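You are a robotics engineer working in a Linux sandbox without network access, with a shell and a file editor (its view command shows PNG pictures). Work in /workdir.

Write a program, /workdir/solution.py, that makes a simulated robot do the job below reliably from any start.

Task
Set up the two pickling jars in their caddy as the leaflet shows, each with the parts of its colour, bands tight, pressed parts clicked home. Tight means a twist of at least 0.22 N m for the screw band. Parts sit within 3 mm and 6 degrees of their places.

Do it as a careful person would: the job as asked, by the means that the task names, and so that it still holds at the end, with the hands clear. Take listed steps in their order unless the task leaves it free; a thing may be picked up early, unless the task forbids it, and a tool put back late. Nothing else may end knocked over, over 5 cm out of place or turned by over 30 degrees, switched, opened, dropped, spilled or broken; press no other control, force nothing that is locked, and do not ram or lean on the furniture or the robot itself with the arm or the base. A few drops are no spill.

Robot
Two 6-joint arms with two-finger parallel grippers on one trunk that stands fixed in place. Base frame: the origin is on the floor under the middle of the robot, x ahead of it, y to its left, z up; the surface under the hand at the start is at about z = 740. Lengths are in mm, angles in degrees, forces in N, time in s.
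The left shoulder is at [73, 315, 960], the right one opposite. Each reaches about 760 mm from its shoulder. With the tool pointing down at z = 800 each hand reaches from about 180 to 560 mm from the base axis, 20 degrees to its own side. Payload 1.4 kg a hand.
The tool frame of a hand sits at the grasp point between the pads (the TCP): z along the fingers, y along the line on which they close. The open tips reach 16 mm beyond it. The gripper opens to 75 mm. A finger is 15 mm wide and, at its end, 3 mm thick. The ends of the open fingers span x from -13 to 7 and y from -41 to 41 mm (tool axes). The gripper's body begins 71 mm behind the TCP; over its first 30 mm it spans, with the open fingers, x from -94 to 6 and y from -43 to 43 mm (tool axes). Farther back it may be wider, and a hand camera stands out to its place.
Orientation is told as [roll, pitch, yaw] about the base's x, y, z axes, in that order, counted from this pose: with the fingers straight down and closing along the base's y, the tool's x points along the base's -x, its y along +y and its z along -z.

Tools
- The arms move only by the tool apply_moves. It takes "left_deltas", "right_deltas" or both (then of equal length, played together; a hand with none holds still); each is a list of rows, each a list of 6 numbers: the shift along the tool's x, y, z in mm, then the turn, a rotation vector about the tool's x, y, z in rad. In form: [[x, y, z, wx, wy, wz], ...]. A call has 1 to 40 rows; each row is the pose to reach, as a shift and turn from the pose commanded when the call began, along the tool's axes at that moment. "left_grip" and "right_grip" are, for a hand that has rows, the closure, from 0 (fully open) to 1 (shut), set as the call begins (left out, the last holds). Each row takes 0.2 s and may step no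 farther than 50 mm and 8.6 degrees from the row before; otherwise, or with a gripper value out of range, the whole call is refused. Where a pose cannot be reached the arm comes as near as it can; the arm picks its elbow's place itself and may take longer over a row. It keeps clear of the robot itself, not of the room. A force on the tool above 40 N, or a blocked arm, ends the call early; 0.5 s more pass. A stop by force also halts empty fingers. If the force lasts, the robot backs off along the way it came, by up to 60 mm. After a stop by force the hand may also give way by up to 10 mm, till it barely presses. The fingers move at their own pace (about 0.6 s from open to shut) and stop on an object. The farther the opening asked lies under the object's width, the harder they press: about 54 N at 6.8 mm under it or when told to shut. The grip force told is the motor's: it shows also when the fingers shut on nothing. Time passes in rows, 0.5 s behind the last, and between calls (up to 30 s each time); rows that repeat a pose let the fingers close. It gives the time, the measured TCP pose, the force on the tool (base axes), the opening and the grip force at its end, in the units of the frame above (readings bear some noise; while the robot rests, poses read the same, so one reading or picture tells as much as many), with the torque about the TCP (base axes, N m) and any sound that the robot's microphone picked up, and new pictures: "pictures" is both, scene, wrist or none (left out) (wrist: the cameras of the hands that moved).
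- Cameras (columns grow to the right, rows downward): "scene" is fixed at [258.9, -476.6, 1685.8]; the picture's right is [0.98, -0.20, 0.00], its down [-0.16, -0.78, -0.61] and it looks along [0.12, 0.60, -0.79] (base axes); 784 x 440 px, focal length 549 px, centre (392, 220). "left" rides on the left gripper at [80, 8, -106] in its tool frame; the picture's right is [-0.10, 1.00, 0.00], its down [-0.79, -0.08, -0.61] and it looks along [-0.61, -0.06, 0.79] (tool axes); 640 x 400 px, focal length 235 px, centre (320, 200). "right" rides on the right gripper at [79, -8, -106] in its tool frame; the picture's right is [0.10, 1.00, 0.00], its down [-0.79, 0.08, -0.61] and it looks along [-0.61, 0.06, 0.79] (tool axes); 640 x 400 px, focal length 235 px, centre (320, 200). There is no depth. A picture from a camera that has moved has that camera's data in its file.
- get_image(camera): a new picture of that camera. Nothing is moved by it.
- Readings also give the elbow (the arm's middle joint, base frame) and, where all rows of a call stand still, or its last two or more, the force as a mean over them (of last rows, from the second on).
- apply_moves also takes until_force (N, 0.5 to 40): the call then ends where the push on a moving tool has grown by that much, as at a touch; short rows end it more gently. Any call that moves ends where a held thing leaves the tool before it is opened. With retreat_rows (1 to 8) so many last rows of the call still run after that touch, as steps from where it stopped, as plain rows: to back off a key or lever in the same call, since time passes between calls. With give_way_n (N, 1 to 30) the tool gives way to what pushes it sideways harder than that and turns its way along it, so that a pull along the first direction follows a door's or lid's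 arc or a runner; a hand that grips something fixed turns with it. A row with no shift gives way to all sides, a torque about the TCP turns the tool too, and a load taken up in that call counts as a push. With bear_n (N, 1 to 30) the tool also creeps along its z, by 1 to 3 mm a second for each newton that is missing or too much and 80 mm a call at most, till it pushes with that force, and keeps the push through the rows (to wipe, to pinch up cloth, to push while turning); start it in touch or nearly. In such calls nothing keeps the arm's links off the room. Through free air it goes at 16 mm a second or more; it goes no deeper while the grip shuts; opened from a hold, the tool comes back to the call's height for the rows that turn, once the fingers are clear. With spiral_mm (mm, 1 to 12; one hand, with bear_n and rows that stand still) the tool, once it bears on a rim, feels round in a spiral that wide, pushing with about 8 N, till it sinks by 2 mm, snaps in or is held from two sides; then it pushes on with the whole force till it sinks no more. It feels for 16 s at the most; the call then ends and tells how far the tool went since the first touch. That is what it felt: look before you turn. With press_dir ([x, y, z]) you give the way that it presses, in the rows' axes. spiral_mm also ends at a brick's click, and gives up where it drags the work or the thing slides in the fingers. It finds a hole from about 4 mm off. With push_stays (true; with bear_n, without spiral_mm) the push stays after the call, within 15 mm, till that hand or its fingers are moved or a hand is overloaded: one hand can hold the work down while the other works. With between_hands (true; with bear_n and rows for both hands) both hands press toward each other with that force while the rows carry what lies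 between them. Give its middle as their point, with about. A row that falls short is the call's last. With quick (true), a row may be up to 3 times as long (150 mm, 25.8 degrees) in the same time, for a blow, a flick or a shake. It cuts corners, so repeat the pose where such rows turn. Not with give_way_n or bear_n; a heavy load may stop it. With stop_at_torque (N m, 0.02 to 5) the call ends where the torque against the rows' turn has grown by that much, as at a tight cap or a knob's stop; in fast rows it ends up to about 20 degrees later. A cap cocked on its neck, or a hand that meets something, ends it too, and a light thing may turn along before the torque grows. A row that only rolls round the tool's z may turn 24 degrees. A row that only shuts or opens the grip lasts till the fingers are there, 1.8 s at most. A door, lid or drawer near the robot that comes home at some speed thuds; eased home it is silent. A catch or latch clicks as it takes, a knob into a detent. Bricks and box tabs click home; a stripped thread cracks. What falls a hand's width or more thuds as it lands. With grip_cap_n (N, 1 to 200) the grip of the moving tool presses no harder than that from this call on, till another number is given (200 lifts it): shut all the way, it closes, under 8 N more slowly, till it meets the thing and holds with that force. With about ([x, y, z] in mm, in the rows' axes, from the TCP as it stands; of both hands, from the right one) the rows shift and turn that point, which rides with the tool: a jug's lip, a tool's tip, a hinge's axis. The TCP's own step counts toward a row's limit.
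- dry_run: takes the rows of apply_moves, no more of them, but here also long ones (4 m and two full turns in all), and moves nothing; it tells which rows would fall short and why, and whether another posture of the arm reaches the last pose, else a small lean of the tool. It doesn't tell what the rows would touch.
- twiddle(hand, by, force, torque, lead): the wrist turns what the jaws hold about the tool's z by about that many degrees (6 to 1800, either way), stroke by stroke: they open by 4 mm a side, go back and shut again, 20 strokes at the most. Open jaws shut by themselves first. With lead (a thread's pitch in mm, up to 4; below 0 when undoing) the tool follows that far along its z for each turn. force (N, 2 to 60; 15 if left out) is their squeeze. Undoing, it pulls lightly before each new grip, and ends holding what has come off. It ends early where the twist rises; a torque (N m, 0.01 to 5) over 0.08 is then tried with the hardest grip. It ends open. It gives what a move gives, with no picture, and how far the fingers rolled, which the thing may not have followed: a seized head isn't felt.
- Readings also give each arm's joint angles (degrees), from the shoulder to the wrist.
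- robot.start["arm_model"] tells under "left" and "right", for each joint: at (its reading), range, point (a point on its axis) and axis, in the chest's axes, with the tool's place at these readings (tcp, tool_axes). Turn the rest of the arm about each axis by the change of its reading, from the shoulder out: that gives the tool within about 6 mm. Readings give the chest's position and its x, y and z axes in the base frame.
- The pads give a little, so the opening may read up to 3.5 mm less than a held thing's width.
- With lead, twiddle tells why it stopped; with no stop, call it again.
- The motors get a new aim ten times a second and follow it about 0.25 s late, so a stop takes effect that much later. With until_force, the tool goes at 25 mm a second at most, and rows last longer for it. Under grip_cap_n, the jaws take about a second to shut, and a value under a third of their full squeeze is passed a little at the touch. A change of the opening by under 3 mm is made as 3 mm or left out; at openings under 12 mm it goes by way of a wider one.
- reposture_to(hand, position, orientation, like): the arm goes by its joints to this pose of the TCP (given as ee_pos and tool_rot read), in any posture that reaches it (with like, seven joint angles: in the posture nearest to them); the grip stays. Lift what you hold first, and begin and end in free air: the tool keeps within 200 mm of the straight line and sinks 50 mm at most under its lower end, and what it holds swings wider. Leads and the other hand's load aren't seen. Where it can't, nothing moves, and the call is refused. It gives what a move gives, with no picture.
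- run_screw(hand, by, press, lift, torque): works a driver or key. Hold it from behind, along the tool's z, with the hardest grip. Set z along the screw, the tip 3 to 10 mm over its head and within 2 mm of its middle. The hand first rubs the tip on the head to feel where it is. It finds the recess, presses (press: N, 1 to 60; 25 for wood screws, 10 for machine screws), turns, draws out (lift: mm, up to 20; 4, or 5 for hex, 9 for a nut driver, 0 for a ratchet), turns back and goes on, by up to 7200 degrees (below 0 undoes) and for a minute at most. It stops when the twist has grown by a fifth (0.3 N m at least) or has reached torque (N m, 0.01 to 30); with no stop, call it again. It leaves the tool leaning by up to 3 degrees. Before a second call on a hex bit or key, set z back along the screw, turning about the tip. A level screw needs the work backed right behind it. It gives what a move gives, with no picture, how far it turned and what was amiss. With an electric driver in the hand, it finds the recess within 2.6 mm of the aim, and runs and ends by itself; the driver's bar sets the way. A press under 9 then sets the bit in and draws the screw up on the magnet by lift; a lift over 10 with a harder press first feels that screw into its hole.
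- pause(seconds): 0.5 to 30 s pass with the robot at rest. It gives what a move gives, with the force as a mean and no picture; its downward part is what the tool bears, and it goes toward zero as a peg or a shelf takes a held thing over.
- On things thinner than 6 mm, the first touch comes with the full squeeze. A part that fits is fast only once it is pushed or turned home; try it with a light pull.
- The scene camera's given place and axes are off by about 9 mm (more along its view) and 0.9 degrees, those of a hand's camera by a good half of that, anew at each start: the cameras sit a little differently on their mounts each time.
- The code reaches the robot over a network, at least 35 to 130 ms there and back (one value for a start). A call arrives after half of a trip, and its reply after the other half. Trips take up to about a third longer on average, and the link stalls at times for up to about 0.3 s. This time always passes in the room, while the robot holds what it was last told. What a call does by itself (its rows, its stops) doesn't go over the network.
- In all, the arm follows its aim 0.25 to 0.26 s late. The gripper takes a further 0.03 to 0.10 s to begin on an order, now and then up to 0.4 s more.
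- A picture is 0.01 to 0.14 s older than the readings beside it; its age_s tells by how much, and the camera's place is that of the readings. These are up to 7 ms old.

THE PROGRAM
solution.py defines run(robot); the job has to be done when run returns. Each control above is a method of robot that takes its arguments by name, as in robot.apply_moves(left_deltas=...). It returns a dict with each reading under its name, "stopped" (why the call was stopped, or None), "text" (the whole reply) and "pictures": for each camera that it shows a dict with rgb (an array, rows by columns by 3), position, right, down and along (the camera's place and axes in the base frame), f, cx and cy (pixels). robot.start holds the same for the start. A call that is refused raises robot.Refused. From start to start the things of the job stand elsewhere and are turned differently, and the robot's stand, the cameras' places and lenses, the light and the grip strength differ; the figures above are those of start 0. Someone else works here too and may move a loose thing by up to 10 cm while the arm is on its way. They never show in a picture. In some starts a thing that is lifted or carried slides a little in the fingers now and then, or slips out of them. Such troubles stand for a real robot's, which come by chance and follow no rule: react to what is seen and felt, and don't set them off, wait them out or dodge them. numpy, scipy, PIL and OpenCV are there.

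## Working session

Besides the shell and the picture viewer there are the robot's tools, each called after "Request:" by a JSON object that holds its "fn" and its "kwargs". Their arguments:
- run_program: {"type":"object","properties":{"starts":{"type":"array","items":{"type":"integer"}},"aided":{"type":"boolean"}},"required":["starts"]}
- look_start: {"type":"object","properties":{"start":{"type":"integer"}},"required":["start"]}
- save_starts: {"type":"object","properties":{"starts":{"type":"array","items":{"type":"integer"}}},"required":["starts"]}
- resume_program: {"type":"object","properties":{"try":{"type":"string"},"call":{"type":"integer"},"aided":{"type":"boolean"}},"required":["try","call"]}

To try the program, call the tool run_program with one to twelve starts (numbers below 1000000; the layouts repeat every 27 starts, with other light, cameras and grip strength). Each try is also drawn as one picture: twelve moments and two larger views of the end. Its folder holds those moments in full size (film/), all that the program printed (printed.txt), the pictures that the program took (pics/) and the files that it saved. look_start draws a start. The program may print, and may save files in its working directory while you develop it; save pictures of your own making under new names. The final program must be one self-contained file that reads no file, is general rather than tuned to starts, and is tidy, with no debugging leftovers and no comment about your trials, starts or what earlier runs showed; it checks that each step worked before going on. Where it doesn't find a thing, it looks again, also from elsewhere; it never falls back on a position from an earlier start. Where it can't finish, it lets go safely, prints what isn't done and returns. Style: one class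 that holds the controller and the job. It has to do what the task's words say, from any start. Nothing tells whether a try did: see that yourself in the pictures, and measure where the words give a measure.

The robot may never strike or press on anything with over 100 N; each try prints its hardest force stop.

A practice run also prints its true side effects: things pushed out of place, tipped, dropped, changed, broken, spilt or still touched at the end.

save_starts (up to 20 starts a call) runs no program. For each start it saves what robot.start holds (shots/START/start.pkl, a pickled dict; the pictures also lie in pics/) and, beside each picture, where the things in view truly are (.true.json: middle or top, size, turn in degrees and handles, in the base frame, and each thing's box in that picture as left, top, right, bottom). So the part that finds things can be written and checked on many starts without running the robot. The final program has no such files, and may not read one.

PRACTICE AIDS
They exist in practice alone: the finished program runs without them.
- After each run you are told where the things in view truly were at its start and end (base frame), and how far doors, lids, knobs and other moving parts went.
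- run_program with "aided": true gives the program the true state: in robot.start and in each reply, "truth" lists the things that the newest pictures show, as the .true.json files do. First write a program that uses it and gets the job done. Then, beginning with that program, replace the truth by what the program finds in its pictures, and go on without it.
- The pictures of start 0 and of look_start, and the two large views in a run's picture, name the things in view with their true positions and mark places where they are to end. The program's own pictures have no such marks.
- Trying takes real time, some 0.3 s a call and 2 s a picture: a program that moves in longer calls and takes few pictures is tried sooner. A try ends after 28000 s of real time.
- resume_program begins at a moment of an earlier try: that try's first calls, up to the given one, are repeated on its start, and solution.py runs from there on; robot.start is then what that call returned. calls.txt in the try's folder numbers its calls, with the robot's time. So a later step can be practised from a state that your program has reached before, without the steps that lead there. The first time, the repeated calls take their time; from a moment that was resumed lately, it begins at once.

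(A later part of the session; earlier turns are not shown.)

```bash
cd /workdir; cat src/a_head.py src/b_shapes.py
```

```text
"""Sets up the two pickling jars in their caddy, step by step as the leaflet shows.

One Kalman filter holds the pose of every thing together with the errors of both arms and their
cameras; each hand picture updates it by fitting the outlines of the things' shapes to the edges.
Grasps, places to hand things over and paths are searched anew from that model before each move.
The arms are soft, so a push is commanded as the joint offsets that yield the wanted force.
Lengths are in mm, angles in rad unless they are given to np.radians, forces in N.
"""
from itertools import product
from types import SimpleNamespace

import cv2
import numpy as np
from scipy.spatial.transform import Rotation

cv2.setNumThreads(1)

TABLE = 740.0
UP = np.array([0.0, 0.0, 1.0])
DOWN = np.diag([-1.0, 1.0, -1.0])


class Record(SimpleNamespace):
    """Named values; a record equals only itself."""

    __eq__, __ne__, __hash__ = object.__eq__, object.__ne__, object.__hash__


# ---------------------------------------------------------------- poses

def frame(p=(0, 0, 0), R=np.eye(3)):
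    p, R = np.asarray(p, float), np.asarray(R, float)
    T = np.zeros(np.broadcast_shapes(p.shape[:-1], R.shape[:-2]) + (4, 4))
    T[..., :3, :3], T[..., :3, 3], T[..., 3, 3] = R, p, 1
    return T


def spin(axis, angle):
    c, s = np.cos(angle), np.sin(angle)
    i, j = (axis + 1) % 3, (axis + 2) % 3
    R = np.zeros(np.shape(angle) + (3, 3))
    R[..., axis, axis], R[..., i, i], R[..., j, j], R[..., i, j], R[..., j, i] = 1, c, c, -s, s
    return R


def inverse(T):
    R = np.swapaxes(T[..., :3, :3], -1, -2)
    return frame(-(R @ T[..., :3, 3:])[..., 0], R)


def apply(T, points):
    return points @ np.swapaxes(T[..., :3, :3], -1, -2) + T[..., None, :3, 3]


def step_to_pose(step):
    return frame(step[..., :3], Rotation.from_rotvec(step[..., 3:]).as_matrix())


def pose_to_step(T):
    return np.concatenate([T[..., :3, 3], Rotation.from_matrix(T[..., :3, :3]).as_rotvec()], -1)


def adjoint(T):
    R = T[:3, :3]
    return np.block([[R, np.cross(T[:3, 3], R.T).T], [np.zeros((3, 3)), R]])


def heading(v):
    return np.arctan2(v[..., 1], v[..., 0])


def wrapped(angle):
    return (angle + np.pi) % (2 * np.pi) - np.pi


def length(v):
    return np.linalg.norm(v, axis=-1)


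def ramp(x, low, high):
    return np.clip((x - low) / (high - low), 0, 1)


def doubt(shift, turn):
    """Covariance of a pose from its spreads in mm and degrees."""
    return np.diag(np.r_[np.broadcast_to(shift, 3), np.radians(np.broadcast_to(turn, 3))] ** 2)


# ---------------------------------------------------------------- arms

JOINTS = [0, 1, 3, 4, 5, 6]
AXES = [2, 1, 1, 1, 0, 2]
REST = np.radians([0, 0, 90, 90, 90, 0])
STIFFNESS = np.array([80.0, 80.0, 80.0, 10.0, 10.0, 10.0])
FRICTION = np.radians([0.19, 0.6, 0.41, 0.3, 0.36, 0.34])
# Spread of the joints' reading errors: offset, drift, play under load, flex per N m, backlash.
JOINT_DOUBT = np.radians([[1.5, 1.5, 1.5, 4.0, 2.0, 2.0],
                          [0.07, 0.04, 0.05, 0.12, 0.12, 0.1],
                          [0.0, 0.0, 0.0, 0.4, 0.25, 0.0],
                          [0.03, 0.05, 0.15, 0.6, 0.4, 0.0],
                          [0.15, 0.03, 0.03, 0.05, 0.08, 0.1]])


def arm_geometry(model, chest):
    """Joint centres, signs and limits, with the angles counted from the posture REST."""
    points = np.array(model["point"])[JOINTS] + chest
    axes = np.array(model["axis"])[JOINTS]
    tcp = np.array(model["tcp"]) + chest
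    back = REST - np.radians(model["at"])[JOINTS]
    for i in range(6):
        R = Rotation.from_rotvec(axes[i] * back[i]).as_matrix()
        points[i + 1:] = (points[i + 1:] - points[i]) @ R.T + points[i]
        axes[i + 1:] = axes[i + 1:] @ R.T
        tcp = R @ (tcp - points[i]) + points[i]
    points = points.round()
    points[4] = points[5] = points[5, 0], points[5, 1], points[4, 2]
    sign = np.sign(axes[range(6), AXES])
    limits = sign[:, None] * (np.radians(model["range"])[JOINTS] - REST[:, None])
    return Record(points=points, tcp=tcp, sign=sign, limits=np.sort(limits, axis=1))


def links(geometry, q):
    """Poses of the six joints and of the tool."""
    T, poses = np.eye(4), []
    for i, offset in enumerate(np.diff(geometry.points, axis=0, prepend=0)):
        T = T @ frame(offset, spin(AXES[i], q[..., i]))
        poses.append(T)
    return np.stack(poses + [T @ frame(geometry.tcp - geometry.points[5], DOWN)], axis=-3)


def tool_at(geometry, q):
    return links(geometry, q)[..., 6, :, :]


def joints_for(geometry, T):
    """Inverse kinematics; a pose out of reach yields a straight elbow, beyond that joint's limit."""
    R = T[..., :3, :3] @ DOWN
    wrist = T[..., :3, 3] - R @ (geometry.tcp - geometry.points[5]) - geometry.points[0]
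    swing = heading(wrist)
    M = spin(2, -swing) @ R
    lean = np.arctan2(M[..., 0, 2], M[..., 2, 2])
    stub, upper, fore, drop = np.diff(geometry.points[:5], axis=0) @ [1, 0, 1j]
    reach = length(wrist[..., :2]) + 1j * wrist[..., 2] - stub - drop * np.exp(-1j * lean)
    cosine = (abs(reach) ** 2 - abs(upper) ** 2 - abs(fore) ** 2) / (2 * abs(upper * fore))
    elbow = np.arccos(np.clip(cosine, -1, 1)) + np.angle(fore / upper)
    shoulder = np.angle((upper + fore * np.exp(-1j * elbow)) / reach)
    elbow = np.where(cosine < 1, elbow, -np.pi)
    return np.stack([swing, shoulder, elbow, wrapped(lean - shoulder - elbow),
                     -np.arcsin(np.clip(M[..., 1, 2], -1, 1)), np.arctan2(M[..., 1, 0], M[..., 1, 1])], -1)


def joint_axes(poses):
    return np.stack([poses[..., i, :3, axis] for i, axis in enumerate(AXES)], axis=-2)


def torques(poses, point, force):
    """Joint torques (N m) of a force that acts at a point of the last link."""
    lever = (point[..., None, :] - poses[..., :6, :3, 3]) / 1000
    return (np.cross(lever, np.asarray(force)[..., None, :]) * joint_axes(poses)).sum(-1)


def gravity_torques(poses):
    P = poses[..., :3, 3]
    hand = (poses[..., 6, :, :] @ [-44, 0, -100, 1])[..., :3]
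    centres = [(P[..., i, :] + P[..., i + 1, :]) / 2 for i in (1, 2, 3)] + [P[..., 5, :], hand]
    return sum(torques(poses, centre, -9.81 * mass * UP) * (np.arange(6) <= i + 1)
               for i, (centre, mass) in enumerate(zip(centres, (1.4, 1.0, 0.45, 0.4, 0.7))))


def error_terms(geometry, q, load, slack):
    """What each row of JOINT_DOUBT is multiplied by, at a posture and a load on the tool."""
    poses = links(geometry, q)
    torque = gravity_torques(poses) + torques(poses, poses[..., 6, :3, 3], load)
    return np.stack(np.broadcast_arrays(1.0, 1.0, np.tanh(torque / 0.1), torque, slack), axis=-2)


# ---------------------------------------------------------------- shapes

def solid(profile, core=(0, 0), at=(0, 0), hole=False):
    """A rectangle of half sizes core, grown by the radius that the profile gives for each height."""
    r, z = np.array(profile, float).T
    return Record(r=r, z=z, rising=z + 1e-4 * np.arange(len(z)), core=np.array(core, float),
                  at=np.array(at, float), hole=hole)


def ring(s, i, count=24):
    angle = (np.arange(count) + 0.5) * 2 * np.pi / count
    way = np.c_[np.cos(angle), np.sin(angle)]
    return np.c_[s.at + s.core * np.sign(way) + s.r[i] * way, np.full(count, s.z[i])]


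def patches(solids):
    """Convex pieces that add to a silhouette, or cut from it, as pairs of corners and value."""
    return [(np.vstack([ring(s, i), ring(s, min(i + 1, len(s.r) - 1))]), int(not s.hole))
            for s in solids for i in range(max(len(s.r) - 1, 1))]


def finger_patches(opening):
    corners = np.vstack([FINGER, [[7, 64, -68], [-90, 38, -62]]]) + [0, opening / 2 - 37.5, 0]
    return [(piece * [1, side, 1], 1) for piece in (corners[1:6], corners[[0, 1, 5, 6, 7]]) for side in (-1, 1)]


def shape(solids, lines=(), tinted=None, hull=None, **rest):
    """Opaque solids, lines drawn on them, the part that shows its colour and the room it takes."""
    hull = hull or [s for s in solids if not s.hole]
    height = max(s.z[-1] for s in hull)
    radius = max(length(s.core) + s.r.max() for s in hull)
    return Record(solids=solids, lines=[np.array(line, float) for line in lines], hull=hull,
                  tinted=patches(tinted or [s for s in solids if not s.hole]), height=height, radius=radius,
                  middle=UP * height / 2, bound=np.hypot(radius, height / 2), **rest)


def rectangle(centre, u, v):
    return [np.add(centre, np.multiply(u, a) + np.multiply(v, b))
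            for a, b in ((-1, -1), (1, -1), (1, 1), (-1, 1), (-1, -1))]


POCKETS = {"purple": -68.0, "orange": 68.0}
TAG_Y = -43.7
LABEL = np.array([0, -29.0, 50.0])
LEAFLET = np.array([[0, 207.5, 0], [0, -207.5, 0], [153, -207.5, 250], [153, 207.5, 250]])
FINGER = np.array([[6, 62.6, -52], [6, 45.4, -11.6], [5.6, 40.7, 16.1], [5.6, 38, 16.1],
                   [-7.4, 37.6, 14.6], [-47, 39.5, -31]])

SHAPES = {
    "caddy": shape(
        [solid([(0, 0), (0, 34)], (125, 55)), solid([(10.4, 10), (10.4, 34)], hole=True)]
        + [solid([(2, 10), (2, 32), (4, 34)], (28, 28), (x, 0), hole=True) for x in POCKETS.values()],
        [rectangle((x, TAG_Y, 34), (28.4, 0, 0), (0, 6.9, 0)) for x in POCKETS.values()], turns=2),
    "jar": shape(
        [solid([(4, 5.8), (4, 76)], (21.5, 21.5))], [rectangle(LABEL, (22, 0, 0), (0, 0, 13))],
        hull=[solid([(4, 0), (4, 85)], (25, 25)), solid([(25, 85), (25, 102)])], turns=4),
    "weight": shape([solid([(18.8, 0), (20, 2), (20, 8.7), (6.8, 8.7), (6.8, 25.6), (4.8, 27.5)])], turns=0),
    "lid": shape([solid([(19.5, 0), (21, 4.8), (25, 4.8), (25, 7.3), (11.9, 7.3), (11.9, 18)]),
                  solid([(7, -1), (7, 16), (8.2, 18)], hole=True)], turns=0),
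    "band": shape([solid([(29, 0), (29, 12.7), (28, 15)]),
                   solid([(25.5, -1), (25.5, 13), (20.3, 13), (20.3, 15)], hole=True)],
                  tinted=[solid([(29, 13), (28, 15)]), solid([(20.3, 14)], hole=True)], turns=0),
    "grommet": shape([solid([(5.4, 0), (7, 2), (7, 8.8), (11, 8.8), (11, 17)]),
                      solid([(3.7, -1), (3.7, 16), (4.7, 17)], hole=True)], turns=0),
    "airlock": shape([solid([(2.4, 0), (3.4, 1), (3.4, 13), (7.3, 13), (16.5, 18.3), (16.5, 21.9),
                             (4.1, 21.9), (4.1, 49.3)])],
                     hull=[solid([(3.4, 0), (3.4, 13), (16.5, 18), (16.5, 60)])], turns=0),
    "bell": shape([solid([(11, 0), (11, 28.8), (6, 30)])], turns=0),
    "cap": shape([solid([(19.5, 0), (19.5, 12.4), (10, 14)])], turns=0),
    "tamper": shape([solid([(10, 0), (10, 32), (6.9, 46), (6.9, 70), (11, 81), (11, 98), (7, 104)])], turns=0),
    "holder": shape([solid([(24, 0), (24, 11), (17.6, 39.6)]),
                     solid([(11.5, 11), (11.5, 39.6)], hole=True)], turns=0),
    "block": shape([solid([(0, 0), (0, 21.5)], (24, 24)), solid([(3.9, 5), (3.9, 21.5)], hole=True)], turns=4),
    "fingers": Record(solids=[], lines=[FINGER, FINGER * [1, -1, 1]], tinted=finger_patches(75),
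                      middle=np.zeros(3), bound=60),
}
HOLDER_FLOOR = 11.0
SHAPES["stand"] = shape(SHAPES["holder"].hull + [solid(np.c_[s.r, s.z + HOLDER_FLOOR]) for s in SHAPES["tamper"].hull],
                        turns=0)


def radial(s, P):
    d = np.abs(P[..., :2] - s.at) - s.core
    x, y = d[..., 0], d[..., 1]
    return np.hypot(np.maximum(x, 0), np.maximum(y, 0)) + np.minimum(np.maximum(x, y), 0)


def inside(solids, P, skin=0.15):
    result, z = np.zeros(P.shape[:-1], bool), P[..., 2]
    for s in solids:
        beyond = radial(s, P) - np.interp(z, s.rising, s.r)
        if s.hole:
            result &= (beyond > skin) | (z < s.z[0] - skin)
        else:
            result |= (beyond < -skin) & (z > s.z[0] + skin) & (z < s.z[-1] - skin)
    return result


def distance(form, P):
    """About how far points in a shape's frame lie from its hull; below zero inside."""
    result = np.inf
    for s in form.hull:
        out = radial(s, P)
        for r, low, high in zip(np.maximum(s.r[:-1], s.r[1:]), s.z[:-1], s.z[1:]):
            if high > low:
                x, y = out - r, np.maximum(low - P[..., 2], P[..., 2] - high)
                result = np.minimum(result, np.hypot(np.maximum(x, 0), np.maximum(y, 0)) + np.minimum(np.maximum(x, y), 0))
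    return result


def outline(form, eye, spacing):
    """Points and tangents along the creases of a shape and along its limbs as seen from eye."""
    points, tangents = [], []
    segments = [pair for line in form.lines for pair in zip(line[:-1], line[1:])]
    for s in form.solids:
        for i, (r, z) in enumerate(zip(s.r, s.z)):
            if z >= 0 and s.core.any():
                for k, side in product((0, 1), (-1, 1)):
                    along, across = np.eye(3)[k], np.eye(3)[1 - k]
                    middle = np.r_[s.at, z] + side * (s.core[1 - k] + r) * across
                    segments.append((middle - s.core[k] * along, middle + s.core[k] * along))
            elif z >= 0:
                points.append(ring(s, i, int(np.clip(2 * np.pi * r / spacing, 10, 72))))
                tangents.append(np.cross(UP, points[-1] - np.r_[s.at, 0]))
            if s.hole or i == 0 or z - s.z[i - 1] < 2.5:
                continue
            if s.core.any():
                ways = [np.array(corner) / np.sqrt(2) for corner in product((-1, 1), (-1, 1))
                        if r == 0 or np.sum(corner * eye[:2] > s.core) == 1]
            else:
                slope = (r - s.r[i - 1]) / (z - s.z[i - 1])
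                cosine = (r + slope * (eye[2] - z)) / (length(eye[:2]) + 1e-6)
                angles = heading(eye) + np.arccos(cosine) * np.array([-1, 1]) if abs(cosine) < 1 else []
                ways = [np.array([np.cos(angle), np.sin(angle)]) for angle in angles]
            segments += [[np.r_[s.core * np.sign(way) + s.r[j] * way, s.z[j]] for j in (i - 1, i)] for way in ways]
    for start, end in segments:
        count = int(np.clip(length(end - start) / spacing, 1, 40))
        points.append(start + (np.arange(count)[:, None] + 0.5) / count * (end - start))
        tangents.append(np.tile(end - start, (count, 1)))
    tangents = np.vstack(tangents)
    return np.vstack(points), tangents / length(tangents)[:, None]


RAY = np.r_[0.6, 1.2, 2:12:1.5, 12:60:3, 60:260:10]


def hidden(form, points, eye):
    """Which points the shape hides from eye, both given in its own frame."""
    way = (eye - points) / length(eye - points)[:, None]
    nearest = ((form.middle - points) * way).sum(1)
    passing = (length(points + nearest[:, None] * way - form.middle) < form.bound) & (nearest > -form.bound)
    steps = np.maximum(nearest[passing] - form.bound, 0)[:, None] + RAY[RAY < 2 * form.bound]
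    result = np.zeros(len(points), bool)
    result[passing] = inside(form.solids, points[passing, None] + steps[..., None] * way[passing, None]).any(1)
    return result
```

```bash
cd /workdir; cat src/c_vision.py
```

```text
# ---------------------------------------------------------------- pictures

# How far a pixel is of a colour, from its log red/green, log blue/green and log brightness,
# each counted from that of the table.
TINTS = {
    "table": lambda r, b, l: ramp(r, 0.06, 0.03) * ramp(b, 0.15, 0.08),
    "purple": lambda r, b, l: ramp(r, 0.2, 0.5) * ramp(b, 0.2, 0.5),
    "orange": lambda r, b, l: ramp(r, 0.3, 0.55) * ramp(b, -0.25, -0.5),
    "cabbage": lambda r, b, l: ramp(r, 0.1, 0.3) * ramp(b, -0.05, 0.1),
    "brown": lambda r, b, l: ramp(r, 0.25, 0.45),
    "wood": lambda r, b, l: ramp(r, 0.1, 0.22) * ramp(r, 0.55, 0.45) * ramp(b, -0.1, -0.22),
    "white": lambda r, b, l: ramp(r, 0.02, 0.06) * ramp(r, 0.28, 0.2) * ramp(b, -0.15, -0.08) * ramp(l, -0.7, -0.4),
    "dark": lambda r, b, l: ramp(l, -0.6, -1.0) * ramp(r, 0.0, 0.05) * ramp(r, 0.4, 0.3),
    "metal": lambda r, b, l: ramp(r, 0.03, 0.11) * ramp(r, 0.45, 0.35) * ramp(abs(b), 0.3, 0.2),
}


def develop(picture, green):
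    """Colour ratios of a picture; green is the table's colour, for a picture that shows little of it."""
    rgb = picture["rgb"].astype(np.float32)
    logs = np.log(cv2.GaussianBlur(rgb, (0, 0), 0.7) + 4)
    ratios = np.dstack([logs[..., 0] - logs[..., 1], logs[..., 2] - logs[..., 1], logs.mean(2)])
    table = (ratios[..., 0] < green[0] + 0.04) & (abs(ratios[..., 1] - green[1]) < 0.2) & (rgb[..., 1] > 50)
    if table.sum() > 4000:
        green = np.median(ratios[table], axis=0)
    ratios -= green
    table &= ratios[..., 0] < 0.035
    small = cv2.resize(np.dstack([ratios * table[..., None], table]).astype(np.float32), None,
                       fx=0.125, fy=0.125, interpolation=cv2.INTER_AREA)
    small = cv2.GaussianBlur(small, (0, 0), 2.5)
    ratios -= cv2.resize(small[..., :3] / (small[..., 3:] + 0.03), table.shape[::-1])
    return Record(f=picture["f"], centre=np.array([picture["cx"], picture["cy"]]) - 0.5, green=green,
                  mask=np.zeros_like(table), ratios=ratios.astype(np.float16), rgb=picture["rgb"], tints={})


def tint(view, colour):
    if colour not in view.tints:
        share = TINTS[colour](*np.moveaxis(view.ratios.astype(np.float32), 2, 0))
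        view.tints[colour] = np.uint8(255 * share)
    return view.tints[colour]


def project(view, P):
    return P[..., :2] / np.maximum(P[..., 2:], 5) * view.f + view.centre


def sample(image, uv):
    """Interpolated values at pixels given as rows x columns x 2; zero outside the image."""
    return cv2.remap(image, uv.astype(np.float32), None, cv2.INTER_LINEAR).astype(np.float32)


def in_sight(view, P, masked=True):
    """Which points, given in the camera's frame, lie in the picture and not behind the gripper."""
    uv = project(view, P)
    size = np.array(view.mask.shape[::-1])
    column, row = np.moveaxis(np.clip(uv, 0, size - 1).astype(int), -1, 0)
    return (P[..., 2] > 20) & ((uv > 4) & (uv < size - 5)).all(-1) & ~(view.mask[row, column] & masked)


def silhouette(view, pieces, A):
    """The pixels that convex pieces cover when their pose in the camera's frame is A."""
    image = np.zeros(view.mask.shape, np.uint8)
    for corners, value in pieces:
        P = apply(A, corners)
        if P[:, 2].max() > 20:
            hull = cv2.convexHull(np.int32(np.clip(project(view, P), -2000, 2000) * 16))
            cv2.fillConvexPoly(image, hull, value, shift=4)
    return image


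def grown(image, pixels):
    return cv2.dilate(np.uint8(image), np.ones((2 * pixels + 1,) * 2, np.uint8)) > 0


def gripper_mask(view, tool, opening):
    """The pixels that the gripper covers when its pose in the camera's frame is tool."""
    body = np.array(list(product((7, -94), (-45, 45), (-62, -100))) + list(product((-15,), (-35, 35), (-150,))))
    return grown(silhouette(view, finger_patches(opening) + [(body, 1)], tool), 3)


def pixel_rates(view, A, points, tangents):
    """Pixels and normals of outline points, and how far along the normals a step of the pose moves them."""
    P = apply(A, points)
    uv = project(view, P)
    along = project(view, P + 0.1 * tangents @ A[:3, :3].T) - uv
    normal = along[:, ::-1] * [1, -1] / (length(along)[:, None] + 1e-9)
    rate = np.c_[normal, -(normal * P[:, :2]).sum(1) / P[:, 2]] * view.f / P[:, 2:] @ A[:3, :3]
    return uv, normal, np.c_[rate, np.cross(points, rate)]


def colour_steps(share, uv, inward, reach):
    """Offsets along inward to where a colour begins, and how clearly it does."""
    offsets = np.arange(-reach, reach + 0.1, 0.5)
    profile = sample(share, uv[:, None] + np.arange(-reach - 3, reach + 3.1, 0.5)[:, None] * inward[:, None]) / 255
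    total = np.cumsum(profile, axis=1)
    rise = (total[:, 12:] - 2 * total[:, 6:-6] + total[:, :-12]) / 6
    best = (rise * np.exp(-0.5 * (offsets / reach) ** 2)).argmax(1)
    return offsets[best] + 0.25, ramp(rise[np.arange(len(best)), best], 0.15, 0.6)


def edge_steps(view, uv, normal, reach):
    """Offsets along normal to the nearest edge, and how clear it is."""
    offsets = np.arange(-reach - 1.5, reach + 1.6, 0.5)
    line = uv[:, None] + offsets[:, None] * normal[:, None]
    along = (normal[:, ::-1] * [1, -1])[:, None]
    profile = np.sqrt(sum(sample(view.rgb, line + k * along) for k in (-1, 0, 1)) / 3 + 2)
    slope = profile[:, 4:] + profile[:, 3:-1] - profile[:, 1:-3] - profile[:, :-4]
    grey = slope.mean(-1, keepdims=True)
    strength = np.sqrt(grey[..., 0] ** 2 + 4 * ((slope - grey) ** 2).mean(-1)) / 2
    before, here, after, offsets = strength[:, :-2], strength[:, 1:-1], strength[:, 2:], offsets[3:-3]
    score = ((here >= before) & (here >= after)) * np.minimum(here, 1.5) * np.exp(-0.5 * (offsets / (0.6 * reach)) ** 2)
    best = np.arange(len(uv)), score.argmax(1)
    fine = (before - after)[best] / np.minimum((before - 2 * here + after)[best], -1e-6) / 4
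    return offsets[best[1]] + np.clip(fine, -0.25, 0.25), (score[best] > 0) * ramp(here[best], 0.25, 0.85)


def fit(view, form, colour, A, expected, covariance, visible):
    """Fits a shape to the picture, from the pose A on and held toward the expected one.

    Gives the pose, the quadratic form of its fit there, the share of the outline that lies on
    edges and the share that has the right colour inside; None if too little of it is in sight.
    """
    corners = np.vstack([piece for piece, _ in form.tinted])[::7]
    corners = corners[in_sight(view, apply(A, corners), False)]
    if len(corners) == 0:
        return None
    rates = pixel_rates(view, A, corners, np.cross(corners - form.middle, inverse(A)[:3, 3]) / 1e4)[2]
    reach = min(3 * np.sqrt((rates @ covariance * rates).sum(1).mean()), 16)
    reaches = [round(r) for r in (reach, reach * 0.6, reach * 0.35, 3.0) if 3 <= r <= reach] + [2.0, 1.5, 1.5]
    for turn, reach in enumerate(reaches):
        if turn == 0 or reach == 2:
            eye = inverse(A)[:3, 3]
            points, tangents = outline(form, eye, 3.5 * length(eye - form.middle) / view.f)
            seen = visible(points, A)
            if seen.sum() < 12:
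                return None
            points, tangents = points[seen], tangents[seen]
            uv, normal, _ = pixel_rates(view, A, points, tangents)
            cover = sample(255 * silhouette(view, form.tinted, A), uv[:, None] + [[1.5], [-1.5]] * normal[:, None])
            side = np.round((cover[:, 0] - cover[:, 1]) / 255)
        uv, normal, rates = pixel_rates(view, A, points, tangents)
        if reach > 2:
            offsets, clear = colour_steps(tint(view, colour), uv, side[:, None] * normal, reach)
            offsets = offsets * side
        else:
            offsets, clear = edge_steps(view, uv, normal, reach)
        done, step = pose_to_step(inverse(expected) @ A), np.zeros(6)
        for scale in (reach, reach / 2, reach / 3):
            weight = clear / (1 + ((offsets - rates @ step) / scale) ** 2) / (0.4 * reach) ** 2
            H, b = rates.T * weight @ rates, rates.T @ (weight * offsets)
            step = covariance @ np.linalg.solve(np.eye(6) + H @ covariance, b + H @ done) - done
        A = A @ step_to_pose(step)
    inner = (uv + 2 * side[:, None] * normal)[side != 0]
    coloured = sample(tint(view, colour), inner[None]).mean() / 255 if len(inner) > 5 else 1.0
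    return Record(A=A, H=H, b=b - H @ step, count=len(points), coloured=coloured,
                  support=np.mean(clear * (abs(offsets - rates @ step) < 0.8)))


def on_plane(view, camera, uv, height):
    way = camera[:3, :3] @ np.r_[(uv - view.centre) / view.f, 1]
    return camera[:3, 3] + way * (height - camera[2, 3]) / min(way[2], -1e-3)


def sightings(view, camera, form, colour, stances, ignored):
    """Poses on the table at which a shape, in one of its stances, covers a patch of its colour."""
    patches = np.uint8((tint(view, colour) > 127) & ~ignored)
    count, labels, boxes, centres = cv2.connectedComponentsWithStats(patches)
    found = []
    for label in range(1, count):
        left, top, width, height, area = boxes[label]
        height_of_middle = TABLE + apply(stances[0], form.middle[None])[0, 2]
        spot = on_plane(view, camera, centres[label], height_of_middle)
        size = 2 * form.bound * view.f / max(apply(inverse(camera), spot[None])[0, 2], 20)
        if area < 25 or length(spot - camera[:3, 3]) > 750 or not 0.3 * size < np.hypot(width, height) < 2.4 * size:
            continue
        corner = np.maximum([left, top] - np.int32(size / 2), 0)
        window = np.s_[corner[1]:top + height + int(size / 2), corner[0]:left + width + int(size / 2)]
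        part = Record(f=view.f, centre=view.centre - corner, mask=ignored[window])
        patch, tried = labels[window] == label, []
        if tint(view, "table")[window][grown(patch, 5) & ~grown(patch, 2)].mean() < 60:
            continue
        for stance in stances:
            place = spot * [1, 1, 0] + TABLE * UP
            for _ in range(3):
                pose = frame(place) @ stance
                whole = silhouette(part, form.tinted, inverse(camera) @ pose) > 0
                cover = whole & ~part.mask
                if not cover.any():
                    break
                middle = np.argwhere(cover).mean(0)[::-1]
                place = place + spot - on_plane(part, camera, middle, height_of_middle)
            else:
                hit = (cover & patch).sum()
                overlap = hit / (cover.sum() + area - hit)
                corners = apply(inverse(camera) @ pose, np.vstack([piece for piece, _ in form.tinted]))
                shown = cover.sum() / whole.sum() * in_sight(view, corners, False).mean()
                tried.append(Record(view=view, camera=camera, pose=pose, overlap=overlap, shown=shown, area=area))
        best = max(tried, key=lambda t: t.overlap, default=None)
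        if best and best.overlap > 0.5 and best.shown > 0.5:
            found.append(best)
    return found
```

```bash
cd /workdir; cat src/e_model.py; cat dev/show.py dev/t_survey.py; cat solution.py
```

```text
# ---------------------------------------------------------------- the job

SIDES = ("left", "right")
COLOURS = ("purple", "orange")
STACK = ("jar", "weight", "lid", "band", "grommet", "airlock", "bell", "cap")
PLAIN = {"caddy": "brown", "weight": "white", "bell": "white", "band": "metal",
         "tamper": "wood", "holder": "wood", "block": "wood"}
MAP = np.stack(np.meshgrid(np.arange(100, 1200, 10.0), np.arange(-1000, 1000, 10.0), TABLE, indexing="ij"), -1)[:, :, 0]


def standing(yaw=0.0):
    return frame(R=spin(2, yaw))


def lying(kind, yaw):
    """A round part on its side, its middle above the origin and its top toward yaw."""
    form = SHAPES[kind]
    return frame(form.radius * UP, spin(2, yaw) @ spin(1, np.pi / 2)) @ frame(-form.middle)


def stances(kind):
    turns = SHAPES[kind].turns
    if kind == "airlock":
        return [lying(kind, yaw) for yaw in np.radians(np.arange(0, 360, 15))]
    return [standing(yaw) for yaw in (np.radians(np.arange(0, 360 / turns, 7.5)) if turns else [0])]


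class Unfinished(Exception):
    """A step could not be done."""


class Pickler:
    """The controller and the job."""

    def __init__(self, robot):
        self.robot = robot
        self.covariance = np.zeros((0, 0))
        self.nodes = []
        self.green = np.array([-0.05, -0.19, 4.7])
        self.arms = [self.new_arm(side, robot.start) for side in SIDES]
        self.things = [self.new_thing(kind, colour) for kind in STACK for colour in COLOURS]
        self.caddy, self.tamper, self.holder = (self.new_thing(kind) for kind in ("caddy", "tamper", "holder"))
        self.things += [self.caddy, self.tamper, self.holder, self.new_thing("block"), self.new_thing("block")]
        self.leaflet = None
        self.table = np.zeros(MAP.shape[:2], bool)
        self.table_edges = np.zeros((0, 3))

    # ------------------------------------------------------------ the model and its filter

    def new_slot(self, covariance):
        size = len(self.covariance)
        self.covariance = np.pad(self.covariance, (0, len(covariance)))
        self.covariance[size:, size:] = covariance
        return slice(size, size + len(covariance))

    def new_node(self, parent, local, covariance, **rest):
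        self.nodes.append(Record(parent=parent, local=local, slot=self.new_slot(covariance), **rest))
        return self.nodes[-1]

    def new_thing(self, kind, colour=None):
        shade = PLAIN.get(kind, "cabbage" if (kind, colour) == ("jar", "purple") else colour)
        return self.new_node(None, frame(), np.zeros((6, 6)), kind=kind, colour=None if kind in PLAIN else colour,
                             shade=shade, form=SHAPES[kind], known=False, placed=False, faces=np.zeros(4))

    def new_arm(self, side, start):
        geometry = arm_geometry(start["arm_model"][side], np.round(start["chest position"]))
        foot = geometry.points[0]
        base = self.new_node(None, frame(foot), doubt((15, 6, 6), (0.4, 0.8, 0.01)))
        arm = Record(side=side, geometry=geometry, base=base, errors=np.zeros(JOINT_DOUBT.shape), held=None,
                     slot=self.new_slot(np.diag(JOINT_DOUBT.ravel() ** 2)), slack=np.zeros(6), load=np.zeros(3),
                     outward=np.sign(foot[1]), opening=start[side + "_gripper_width"])
        arm.q = arm.command = self.joints_read(arm, start)
        picture = start["pictures"][side]
        axes = Rotation.from_matrix(np.c_[picture["right"], picture["down"], picture["along"]]).as_matrix()
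        mount = inverse(tool_at(geometry, arm.q)) @ frame(picture["position"], axes)
        arm.camera = self.new_node(arm, mount, doubt(4, 0.5))
        arm.fingers = self.new_node(arm, frame(), np.zeros((6, 6)), kind="fingers", form=SHAPES["fingers"], shade="dark")
        return arm

    @staticmethod
    def joints_read(arm, reply):
        """The joint readings, sharpened by the finer reading of the tool's position."""
        q = arm.geometry.sign * (np.radians(reply[arm.side + "_joint angles"])[JOINTS] - REST)
        poses = links(arm.geometry, q)
        rates = np.cross(joint_axes(poses), poses[6, :3, 3] - poses[:6, :3, 3])
        return q + rates @ np.linalg.solve(rates.T @ rates + 2e4 * np.eye(3), reply[arm.side + "_ee_pos"] - poses[6, :3, 3])

    def locate(self, node):
        """A node's pose in the base frame, and how the filter's state moves it. An arm stands for its tool."""
        if node is None:
            return np.eye(4), np.zeros((6, len(self.covariance)))
        if hasattr(node, "geometry"):
            T, rates = self.locate(node.base)
            terms = error_terms(node.geometry, node.q, node.load, node.slack)
            poses = T @ frame(-node.geometry.points[0]) @ links(node.geometry, node.q + (terms * node.errors).sum(0))
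            axes = joint_axes(poses)
            screws = np.c_[np.cross(poses[:6, :3, 3], axes), axes].T
            rates[:, node.slot] = (screws[:, None] * terms).reshape(6, -1)
            return poses[6], rates
        T, rates = self.locate(node.parent)
        T = T @ node.local
        rates[:, node.slot] = adjoint(T)
        return T, rates

    def pose(self, node):
        if node is None or hasattr(node, "geometry"):
            return self.locate(node)[0]
        return self.pose(node.parent) @ node.local

    def relative(self, origin, node):
        (A, origin_rates), (B, rates) = self.locate(origin), self.locate(node)
        return inverse(A) @ B, adjoint(inverse(B)) @ (rates - origin_rates)

    def attach(self, thing, parent, local, covariance):
        """Starts a thing's estimate anew, at a pose in its parent's frame."""
        thing.parent, thing.local, thing.known = parent, local, True
        self.covariance[thing.slot], self.covariance[:, thing.slot] = 0, 0
        self.covariance[thing.slot, thing.slot] = covariance

    def put_on_table(self, thing, pose, shift, turn):
        axes = np.kron(np.eye(2), pose[:3, :3])
        upright = pose[2, 2] > 0.7
        spread = doubt((shift, shift, 0.1), (0.1, 0.1, turn if thing.form.turns or not upright else 0))
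        self.attach(thing, None, pose, axes.T @ spread @ axes)

    def assume(self, arm, q, slack):
        """Takes a new posture; the drift of the joints fades with the way gone."""
        keep = np.exp(-abs(q - arm.q).sum() / np.radians(25) - 0.03)
        drift = np.arange(6, 12) + arm.slot.start
        arm.q, arm.slack = q, slack
        arm.errors[1] *= keep
        self.covariance[drift] *= keep
        self.covariance[:, drift] *= keep
        self.covariance[drift, drift] += (1 - keep ** 2) * JOINT_DOUBT[1] ** 2

    def correct(self, origin, node, fitted):
        """The iterated update of the filter by a pose that was fitted to a picture."""
        distance = length(fitted.A[:3, 3])
        damping = np.linalg.inv(np.eye(6) + fitted.H @ doubt(0.1 + distance / 1200, 0.3 + 20 / node.form.bound))
        H, b, total = damping @ fitted.H, damping @ fitted.b, np.zeros(len(self.covariance))
        for _ in range(3):
            A, rates = self.relative(origin, node)
            gain = self.covariance @ rates.T @ np.linalg.inv(np.eye(6) + H @ rates @ self.covariance @ rates.T)
            change = gain @ (b - H @ (pose_to_step(inverse(fitted.A) @ A) - rates @ total)) - total
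            total += change
            steps = step_to_pose(np.array([change[other.slot] for other in self.nodes]))
            for other, step in zip(self.nodes, steps):
                other.local = other.local @ step
            for arm in self.arms:
                arm.errors += change[arm.slot].reshape(JOINT_DOUBT.shape)
            if abs(change).max() < 0.5:
                break
        self.covariance -= gain @ H @ rates @ self.covariance
        self.covariance = (self.covariance + self.covariance.T) / 2

    # ------------------------------------------------------------ seeing

    def new_view(self, arm, picture):
        view = develop(picture, self.green)
        self.green = view.green
        view.arm, view.q, view.slack, view.opening = arm, arm.q, arm.slack, arm.opening
        view.mask = gripper_mask(view, inverse(arm.camera.local), view.opening)
        return view

    def recall(self, view):
        """Puts the arm of the model where it stood for a picture, and gives the camera's pose."""
        if view.arm.q is not view.q:
            self.assume(view.arm, view.q, view.slack)
        return self.pose(view.arm.camera)

    def visible(self, view, thing, points, A):
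        """Which points of a thing neither the gripper nor any known thing hides."""
        P = apply(A, points)
        if thing.kind == "fingers":
            return in_sight(view, P, False) & (points[:, 2] > -45)
        at_tool = apply(view.arm.camera.local, P)
        between = (abs(at_tool[:, 1]) < view.opening / 2 + 1) & (length(at_tool) < 60)
        seen = in_sight(view, P, ~between)
        camera = self.pose(view.arm.camera)
        for other in self.things:
            if other.known and seen.any():
                B = inverse(A) if other is thing else inverse(self.pose(other)) @ camera
                seen[seen] = ~hidden(other.form, apply(B, P[seen]), B[:3, 3])
        return seen

    def observe(self, view, thing, start=None):
        """Fits a thing to a picture and learns from it. True if it's there, False if not, None if out of sight."""
        expected, rates = self.relative(view.arm.camera, thing)
        fitted = fit(view, thing.form, thing.shade, expected if start is None else start, expected,
                     rates @ self.covariance @ rates.T, lambda points, A: self.visible(view, thing, points, A))
        thing.fitted = fitted
        if fitted is None:
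            return None
        if fitted.coloured < 0.5 or fitted.support < 0.35:
            return False
        self.correct(view.arm.camera, thing, fitted)
        if thing.kind == "jar":
            self.read_label(view, thing)
        return True

    def observe_all(self, view):
        """Fits the things that appear large enough, the largest first, and notes which were seen."""
        camera = self.recall(view)
        sizes = [(thing.form.bound * view.f / length(self.pose(thing)[:3, 3] - camera[:3, 3]), thing)
                 for thing in self.things if thing.known]
        for thing in self.things:
            thing.seen = None
        for size, thing in sorted(sizes, key=lambda pair: -pair[0]):
            if size > 7:
                thing.seen = self.observe(view, thing)

    def read_label(self, view, jar):
        """Gathers for each face of a jar how surely it bears the label, and turns the jar's frame to the best."""
        A = self.relative(view.arm.camera, jar)[0]
        spots = LABEL + np.array(list(product(np.linspace(-16, 16, 7), [0], np.linspace(-10, 10, 5))))
        for face in range(4):
            B = A @ standing(face * np.pi / 2)
            facing = -(inverse(B)[:3, 3] - LABEL)[1] / length(inverse(B)[:3, 3] - LABEL)
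            points = spots @ spin(2, face * np.pi / 2).T
            seen = self.visible(view, jar, points, A) if facing > 0.2 else np.zeros(1, bool)
            if seen.mean() > 0.4:
                red, _, light = sample(view.ratios.astype(np.float32), project(view, apply(A, points[seen]))[None])[0].T
                paper = np.mean((red < 0.25) & (red > 0.02) & (light > -0.8))
                jar.faces[face] += (np.clip(4 * paper - 1.4, -1, 1)) * seen.mean() * min(2 * facing, 1)
        best = jar.faces.argmax()
        quarter = standing(best * np.pi / 2)
        jar.local, jar.faces = jar.local @ quarter, np.roll(jar.faces, -best)
        self.covariance[jar.slot] = adjoint(quarter).T @ self.covariance[jar.slot]
        self.covariance[:, jar.slot] = self.covariance[:, jar.slot] @ adjoint(quarter)

    def covered(self, view, camera, leaflet_too):
        """The pixels taken by the gripper, by known things and, if asked, by the leaflet."""
        image = np.zeros(view.mask.shape, np.uint8)
        for thing in self.things:
            if thing.known:
                image |= silhouette(view, patches(thing.form.hull), inverse(camera) @ self.pose(thing))
        if leaflet_too and self.leaflet is not None:
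            image |= silhouette(view, [(np.vstack([LEAFLET, LEAFLET * [1, 1, 0]]), 1)], inverse(camera) @ self.leaflet)
        return grown(image, 2) | view.mask

    def find_caddy(self, views):
        """Finds the caddy in pictures of cameras that may still be far off, and sets those right by it."""
        caddy, found = self.caddy, []
        for view in views:
            found += sightings(view, self.recall(view), caddy.form, caddy.shade, stances("caddy"), view.mask)
        found = sorted((s for s in found if s.overlap > 0.65), key=lambda s: -s.overlap * s.shown ** 2)
        for s in found:
            s.pose = inverse(s.camera) @ s.pose
        for s in found:
            pose = self.recall(s.view) @ s.pose
            ways = [s.pose, s.pose @ standing(np.pi)]
            if not caddy.known:
                votes = [sum(sample(tint(s.view, colour), project(s.view, apply(A, np.array(list(product(
                    x + np.arange(-20, 21, 5), TAG_Y + np.arange(-20, 21, 4), [34])))))[None]).mean()
                    * (colour == "purple") for colour, x in POCKETS.items()) for A in ways]
                if max(votes) > 25:
                    start = ways[np.argmax(votes)]
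                    pose = self.recall(s.view) @ start
                    self.put_on_table(caddy, frame([*pose[:2, 3], TABLE], spin(2, heading(pose[:3, 0]))), 40, 10)
                    caddy.known = bool(self.observe(s.view, caddy, start))
            elif length(pose[:2, 3] - caddy.local[:2, 3]) < 90:
                self.observe(s.view, caddy, ways[int(pose[:3, 0] @ caddy.local[:3, 0] < 0)])

    def map_table(self, views):
        """Marks where the table was seen, and takes the outline of that."""
        for view in views:
            P = apply(inverse(self.recall(view)), MAP)
            green = sample(tint(view, "table"), project(view, P)) > 200
            self.table |= green & in_sight(view, P) & (length(P) < 1000)
        solid_part = cv2.morphologyEx(np.uint8(self.table), cv2.MORPH_OPEN, np.ones((5, 5), np.uint8))
        _, labels, boxes, _ = cv2.connectedComponentsWithStats(solid_part)
        if len(boxes) > 1:
            cells = np.float32(MAP[labels == 1 + boxes[1:, 4].argmax()][:, :2])
            corners = cv2.boxPoints(cv2.minAreaRect(cells)).astype(float)
            middles = (corners + np.roll(corners, 1, axis=0)) / 2
            normals = (middles - corners.mean(0)) / length(middles - corners.mean(0))[:, None]
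            self.table_edges = np.c_[normals, (normals * middles).sum(1)]

    def on_table(self, points):
        """How far points lie inside the table's outline."""
        return (self.table_edges[:, 2] - points[..., :2] @ self.table_edges[:, :2].T).min(-1)

    def find_leaflet(self, views):
        """Searches the pose at which the leaflet's margin is white, with no white just beyond it."""
        across, up = LEAFLET[0] - LEAFLET[1], LEAFLET[2] - LEAFLET[1]

        def border(inset):
            u, v = np.array([(a, b) for a, b in product(np.linspace(0, 1, 9), np.linspace(0, 1, 5))
                             if a in (0, 1) or b == 0]).T[:, :, None]
            return (LEAFLET[1] + u * across + v * up
                    + inset * ((1 - 2 * u) * across / length(across) + (1 - 2 * v) * up / length(up)))

        cameras = [inverse(self.recall(view)) for view in views]
        best, spans = np.array([750, self.pose(self.caddy)[1, 3], 0]), np.array([300, 360, 1.2])
        for count, gap in ((25, 30), (9, 14), (9, 8), (9, 5)):
            grid = best + spans * np.array(list(product(np.linspace(-1, 1, count), repeat=3)))
            poses = frame(np.c_[grid[:, :2], np.full(len(grid), TABLE)], spin(2, grid[:, 2]))
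            score = np.zeros(len(grid))
            for sign in (1, -1):
                points = apply(poses, border(sign * gap)).astype(np.float32)
                for view, camera in zip(views, cameras):
                    P = apply(camera.astype(np.float32), points)
                    score += sign * (in_sight(view, P) * (sample(tint(view, "white"), project(view, P)) - 100)).sum(1)
            best, spans = grid[score.argmax()], spans * 3 / (count - 1)
        self.leaflet = poses[score.argmax()]

    def find(self, wanted, views):
        """Looks for things on the table; each goes to the spot at which most pictures show its shape."""
        groups = {(thing.kind, thing.shade): [] for thing in wanted}
        for view in views:
            camera = self.recall(view)
            covers = [self.covered(view, camera, leaflet_too) for leaflet_too in (False, True)]
            for (kind, shade), found in groups.items():
                found += sightings(view, camera, SHAPES["stand" if kind == "holder" else kind], shade, stances(kind),
                                   covers[shade in ("white", "metal", "wood")])
        choices = []
        for key, found in groups.items():
            for s in found:
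                s.spot = apply(s.pose, SHAPES[key[0]].middle[None])[0]
                s.worth = (s.overlap - 0.5) * s.shown * min(s.area / 200, 1)
            choices += [(sum(t.worth for t in found if length(t.spot - s.spot) < 15) + s.worth, key, s)
                        for s in found if s.overlap > 0.6 and self.on_table(s.spot) > 0]
        for _, key, s in sorted(choices, key=lambda choice: -choice[0]):
            thing = next((t for t in wanted if not t.known and (t.kind, t.shade) == key), None)
            if thing and self.room(s.spot[None], [t for t in self.things if t.known])[0] > 6:
                self.recall(s.view)
                self.put_on_table(thing, s.pose, 5, 8)
                thing.known = bool(self.observe(s.view, thing, inverse(s.camera) @ s.pose))
                if thing.known and thing is self.holder:
                    self.attach(self.tamper, thing, frame(HOLDER_FLOOR * UP), doubt((0.7, 0.7, 0.3), (1.5, 1.5, 0)))

    def room(self, points, things):
        """The distance of points from the nearest of these things."""
        result = np.full(points.shape[:-1], 1e3)
        for thing in things:
            result = np.minimum(result, distance(thing.form, apply(inverse(self.pose(thing)), points)))
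        return result

    def missing(self):
        return [thing for thing in self.things if not thing.known and thing not in (self.tamper, self.caddy)]

    def make_sense(self, views):
        """Builds the model from the pictures of the survey."""
        for view in views:
            self.observe(view, view.arm.fingers)
        for view in views:
            view.mask = gripper_mask(view, inverse(view.arm.camera.local), view.opening)
        self.find_caddy(views)
        if not self.caddy.known:
            return
        self.map_table(views)
        self.find_leaflet(views)
        for _ in range(3):
            wanted = self.missing()
            if wanted:
                self.find(wanted, views)
                for view in views:
                    self.observe_all(view)
        self.table[:] = False
        self.map_table(views)
        self.find_leaflet(views)

import numpy as np, cv2, json, glob
import job; from job import *
np.set_printoptions(precision=2,suppress=True,linewidth=200)
def overlay(c,view,k=2,gamma=.75):
    cam=c.recall(view); im=cv2.resize((255*(view.rgb/255.)**gamma).astype(np.uint8),None,fx=k,fy=k,interpolation=cv2.INTER_CUBIC)
    def dots(uv,col):
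        for p in uv: cv2.circle(im,tuple(np.rint((p+.5)*k-.5).astype(int).tolist()),1 if k>2 else 0,col,-1)
    for t in c.things+([view.arm.fingers] if view.opening>74 else []):
        if getattr(t,'known',True):
            A=inverse(cam)@c.pose(t); eye=inverse(A)[:3,3]
            X,_=outline(t.form,eye,2.5*length(eye)/view.f); ok=c.visible(view,t,X,A)
            dots(project(view,apply(A,X[ok])),{True:(0,255,255),False:(255,0,0),None:(255,255,0)}[getattr(t,'seen',True)])
    if c.leaflet is not None:
        X=np.vstack([np.linspace(a,b,50) for a,b in zip(LEAFLET,np.roll(LEAFLET,1,0))]); P=apply(inverse(cam)@c.leaflet,X); dots(project(view,P[in_sight(view,P)]),(0,0,255))
    X=MAP[abs(c.on_table(MAP))<5] if len(c.table_edges) else MAP[0,:0]; P=apply(inverse(cam),X); dots(project(view,P[in_sight(view,P)]),(255,0,255))
    return np.ascontiguousarray(im[::-1,::-1])
def sheet(ims,cols,path='/workdir/v/a.png'):
    ims=list(ims)
    while len(ims)%cols: ims.append(ims[0]*0)
    cv2.imwrite(path,np.vstack([np.hstack(ims[i:i+cols]) for i in range(0,len(ims),cols)])[...,::-1])
NAMES={'jar caddy':('caddy',None),'cabbage jar':('jar','purple'),'carrot jar':('jar','orange'),'pickle weight':('weight',None),'float bell':('bell',None),'wooden tamper':('tamper',None),'screw band':('band',None),'airlock rest':('block',None)}
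for col in COLOURS:
    for n,k in (('jar lid','lid'),('grommet','grommet'),('airlock','airlock'),('dust cap','cap')): NAMES[f'{col} {n}']=(k,col)
def truth(start):
    out={}
    for f in glob.glob(f'/workdir/shots/{start%27}/pics/*.true.json'):
        for t in json.load(open(f))['things']: out[(t['name'],tuple(t['centre']))]=t
    return list(out.values())
def compare(c,things):
    A=[];B=[];N=[];Y=[]
    for t in things:
        if t['name'] not in NAMES: print('??',t['name']); continue
        cand=[x for x in c.things if x.known and (x.kind,x.colour)==NAMES[t['name']]]
        if not cand: print('MISSING',t['name'],t['centre']); continue
        mids=[apply(c.pose(x),x.form.middle[None])[0] for x in cand]; i=np.argmin([length(m-t['centre']) for m in mids])
        if length(mids[i]-t['centre'])>45: print('WRONG',t['name'],t['centre'],mids[i]); continue
        A.append(mids[i]);B.append(t['centre']);N.append(t['name']); T=c.pose(cand[i])
        if cand[i].kind in('jar','caddy','airlock'): Y.append((t['name'],np.degrees(heading(-T[:3,2] if cand[i].kind=='airlock' else T[:3,0]))-t['yaw'],cand[i].faces.round(1).tolist() if cand[i].kind=='jar' else ''))
    A=np.array(A)[:,:2]@[1,1j];B=np.array(B)[:,:2]@[1,1j]; a=np.angle(np.sum((B-B.mean())*np.conj(A-A.mean()))); E=abs((A-A.mean())*np.exp(1j*a)-(B-B.mean()))
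    print(f'  shift {abs(A.mean()-B.mean()):.1f} rot {np.degrees(a):.2f} rms {np.sqrt((E**2).mean()):.2f} max {E.max():.1f} {N[E.argmax()]};',*[f'{n.split()[0][:3]}.{n.split()[-1][:3]} {(y+np.degrees(a)+180)%360-180:.0f}{f}' for n,y,f in Y])
import sys,pickle,time
from show import *
def load(s,run='010'):
    G,L=pickle.load(open(f'/workdir/runs/{run}_start{s}/log.pkl','rb'))
    c=Pickler(Record(start=L[0][2])); V=[]
    for t,h,r in L[1:]:
        arm=c.arms[SIDES.index(h)]; q=c.joints_read(arm,r); c.assume(arm,q,np.clip(arm.slack+(q-arm.q)/np.radians(.2),-1,1))
        if t=='view': V.append(c.new_view(arm,r['pictures'][h]))
    return c,V
if __name__=='__main__':
  for s in map(int,sys.argv[1:]):
    t0=time.time(); c,V=load(s); c.make_sense(V); print(s,f'{time.time()-t0:.1f}s missing',[(t.kind,t.colour) for t in c.things if not t.known],'table',c.table_edges[:,2],'leaf',c.leaflet[:2,3],np.degrees(heading(c.leaflet[:3,0])).round())
    compare(c,truth(s))
  ims=[]
  for v in V[1::2]: c.observe_all(v); ims.append(overlay(c,v)[200:])
  sheet([cv2.resize(i,None,fx=.78,fy=.78,interpolation=cv2.INTER_AREA) for i in ims],2)
import sys,pickle; sys.path.insert(0,'/workdir/dev')
from k2 import *
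def run(robot):
    S=robot.start; H=('left','right'); log=[('start',None,S)]
    G={h:arm_geometry(S['arm_model'][h],np.round(S['chest position'])) for h in H}
    cmd={h:readq(G[h],S,h) for h in H}
    def go(h,p,yaw,pitch,tag='',**kw):
        s=1 if h=='left' else -1
        Q=joints_for(G[h],frame(np.array(p)*[1,s,1],attitude(np.radians(yaw*s),np.radians(pitch))))
        d=np.degrees(abs(Q-cmd[h])); n=int(max(1,np.ceil(d.max()/4),np.ceil(d.sum()/8)))
        qs=cmd[h]+(Q-cmd[h])*(np.arange(1,n+1)/n)[:,None]
        D=np.linalg.inv(links(G[h],cmd[h])[-1])@links(G[h],qs)[:,-1]; cmd[h]=Q
        rep=robot.apply_moves(**{h+'_deltas':np.c_[D[:,:3,3],Rotation.from_matrix(D[:,:3,:3]).as_rotvec()].tolist()},**kw); log.append((tag,h,rep))
        if rep['stopped'] or 'reach' in rep['text']: print(tag,rep['stopped'],rep['text'][-300:])
    for h in H: go(h,[240,480,990],45,0)
    for h in H:
        for p,yaw,pitch in (([300,500,960],35,0),([470,500,990],10,-18),([440,310,990],-5,-15),([280,300,960],-25,3),([300,110,960],-5,0),([450,120,990],-35,-20)):
            go(h,p,yaw,pitch,'view',pictures='wrist')
        if abs(S['left_ee_pos'][0]-207.6)<.05:
            go(h,[330,400,880],0,20)
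            for g in (0,.25,.5,.75,1,0): go(h,[330,400,880],0,20,**{h+'_grip':g}); go(h,[330,400,880],0,20,'finger',pictures='wrist')
        go(h,[240,480,990],45,0)
    pickle.dump((G,log),open('log.pkl','wb'))
```

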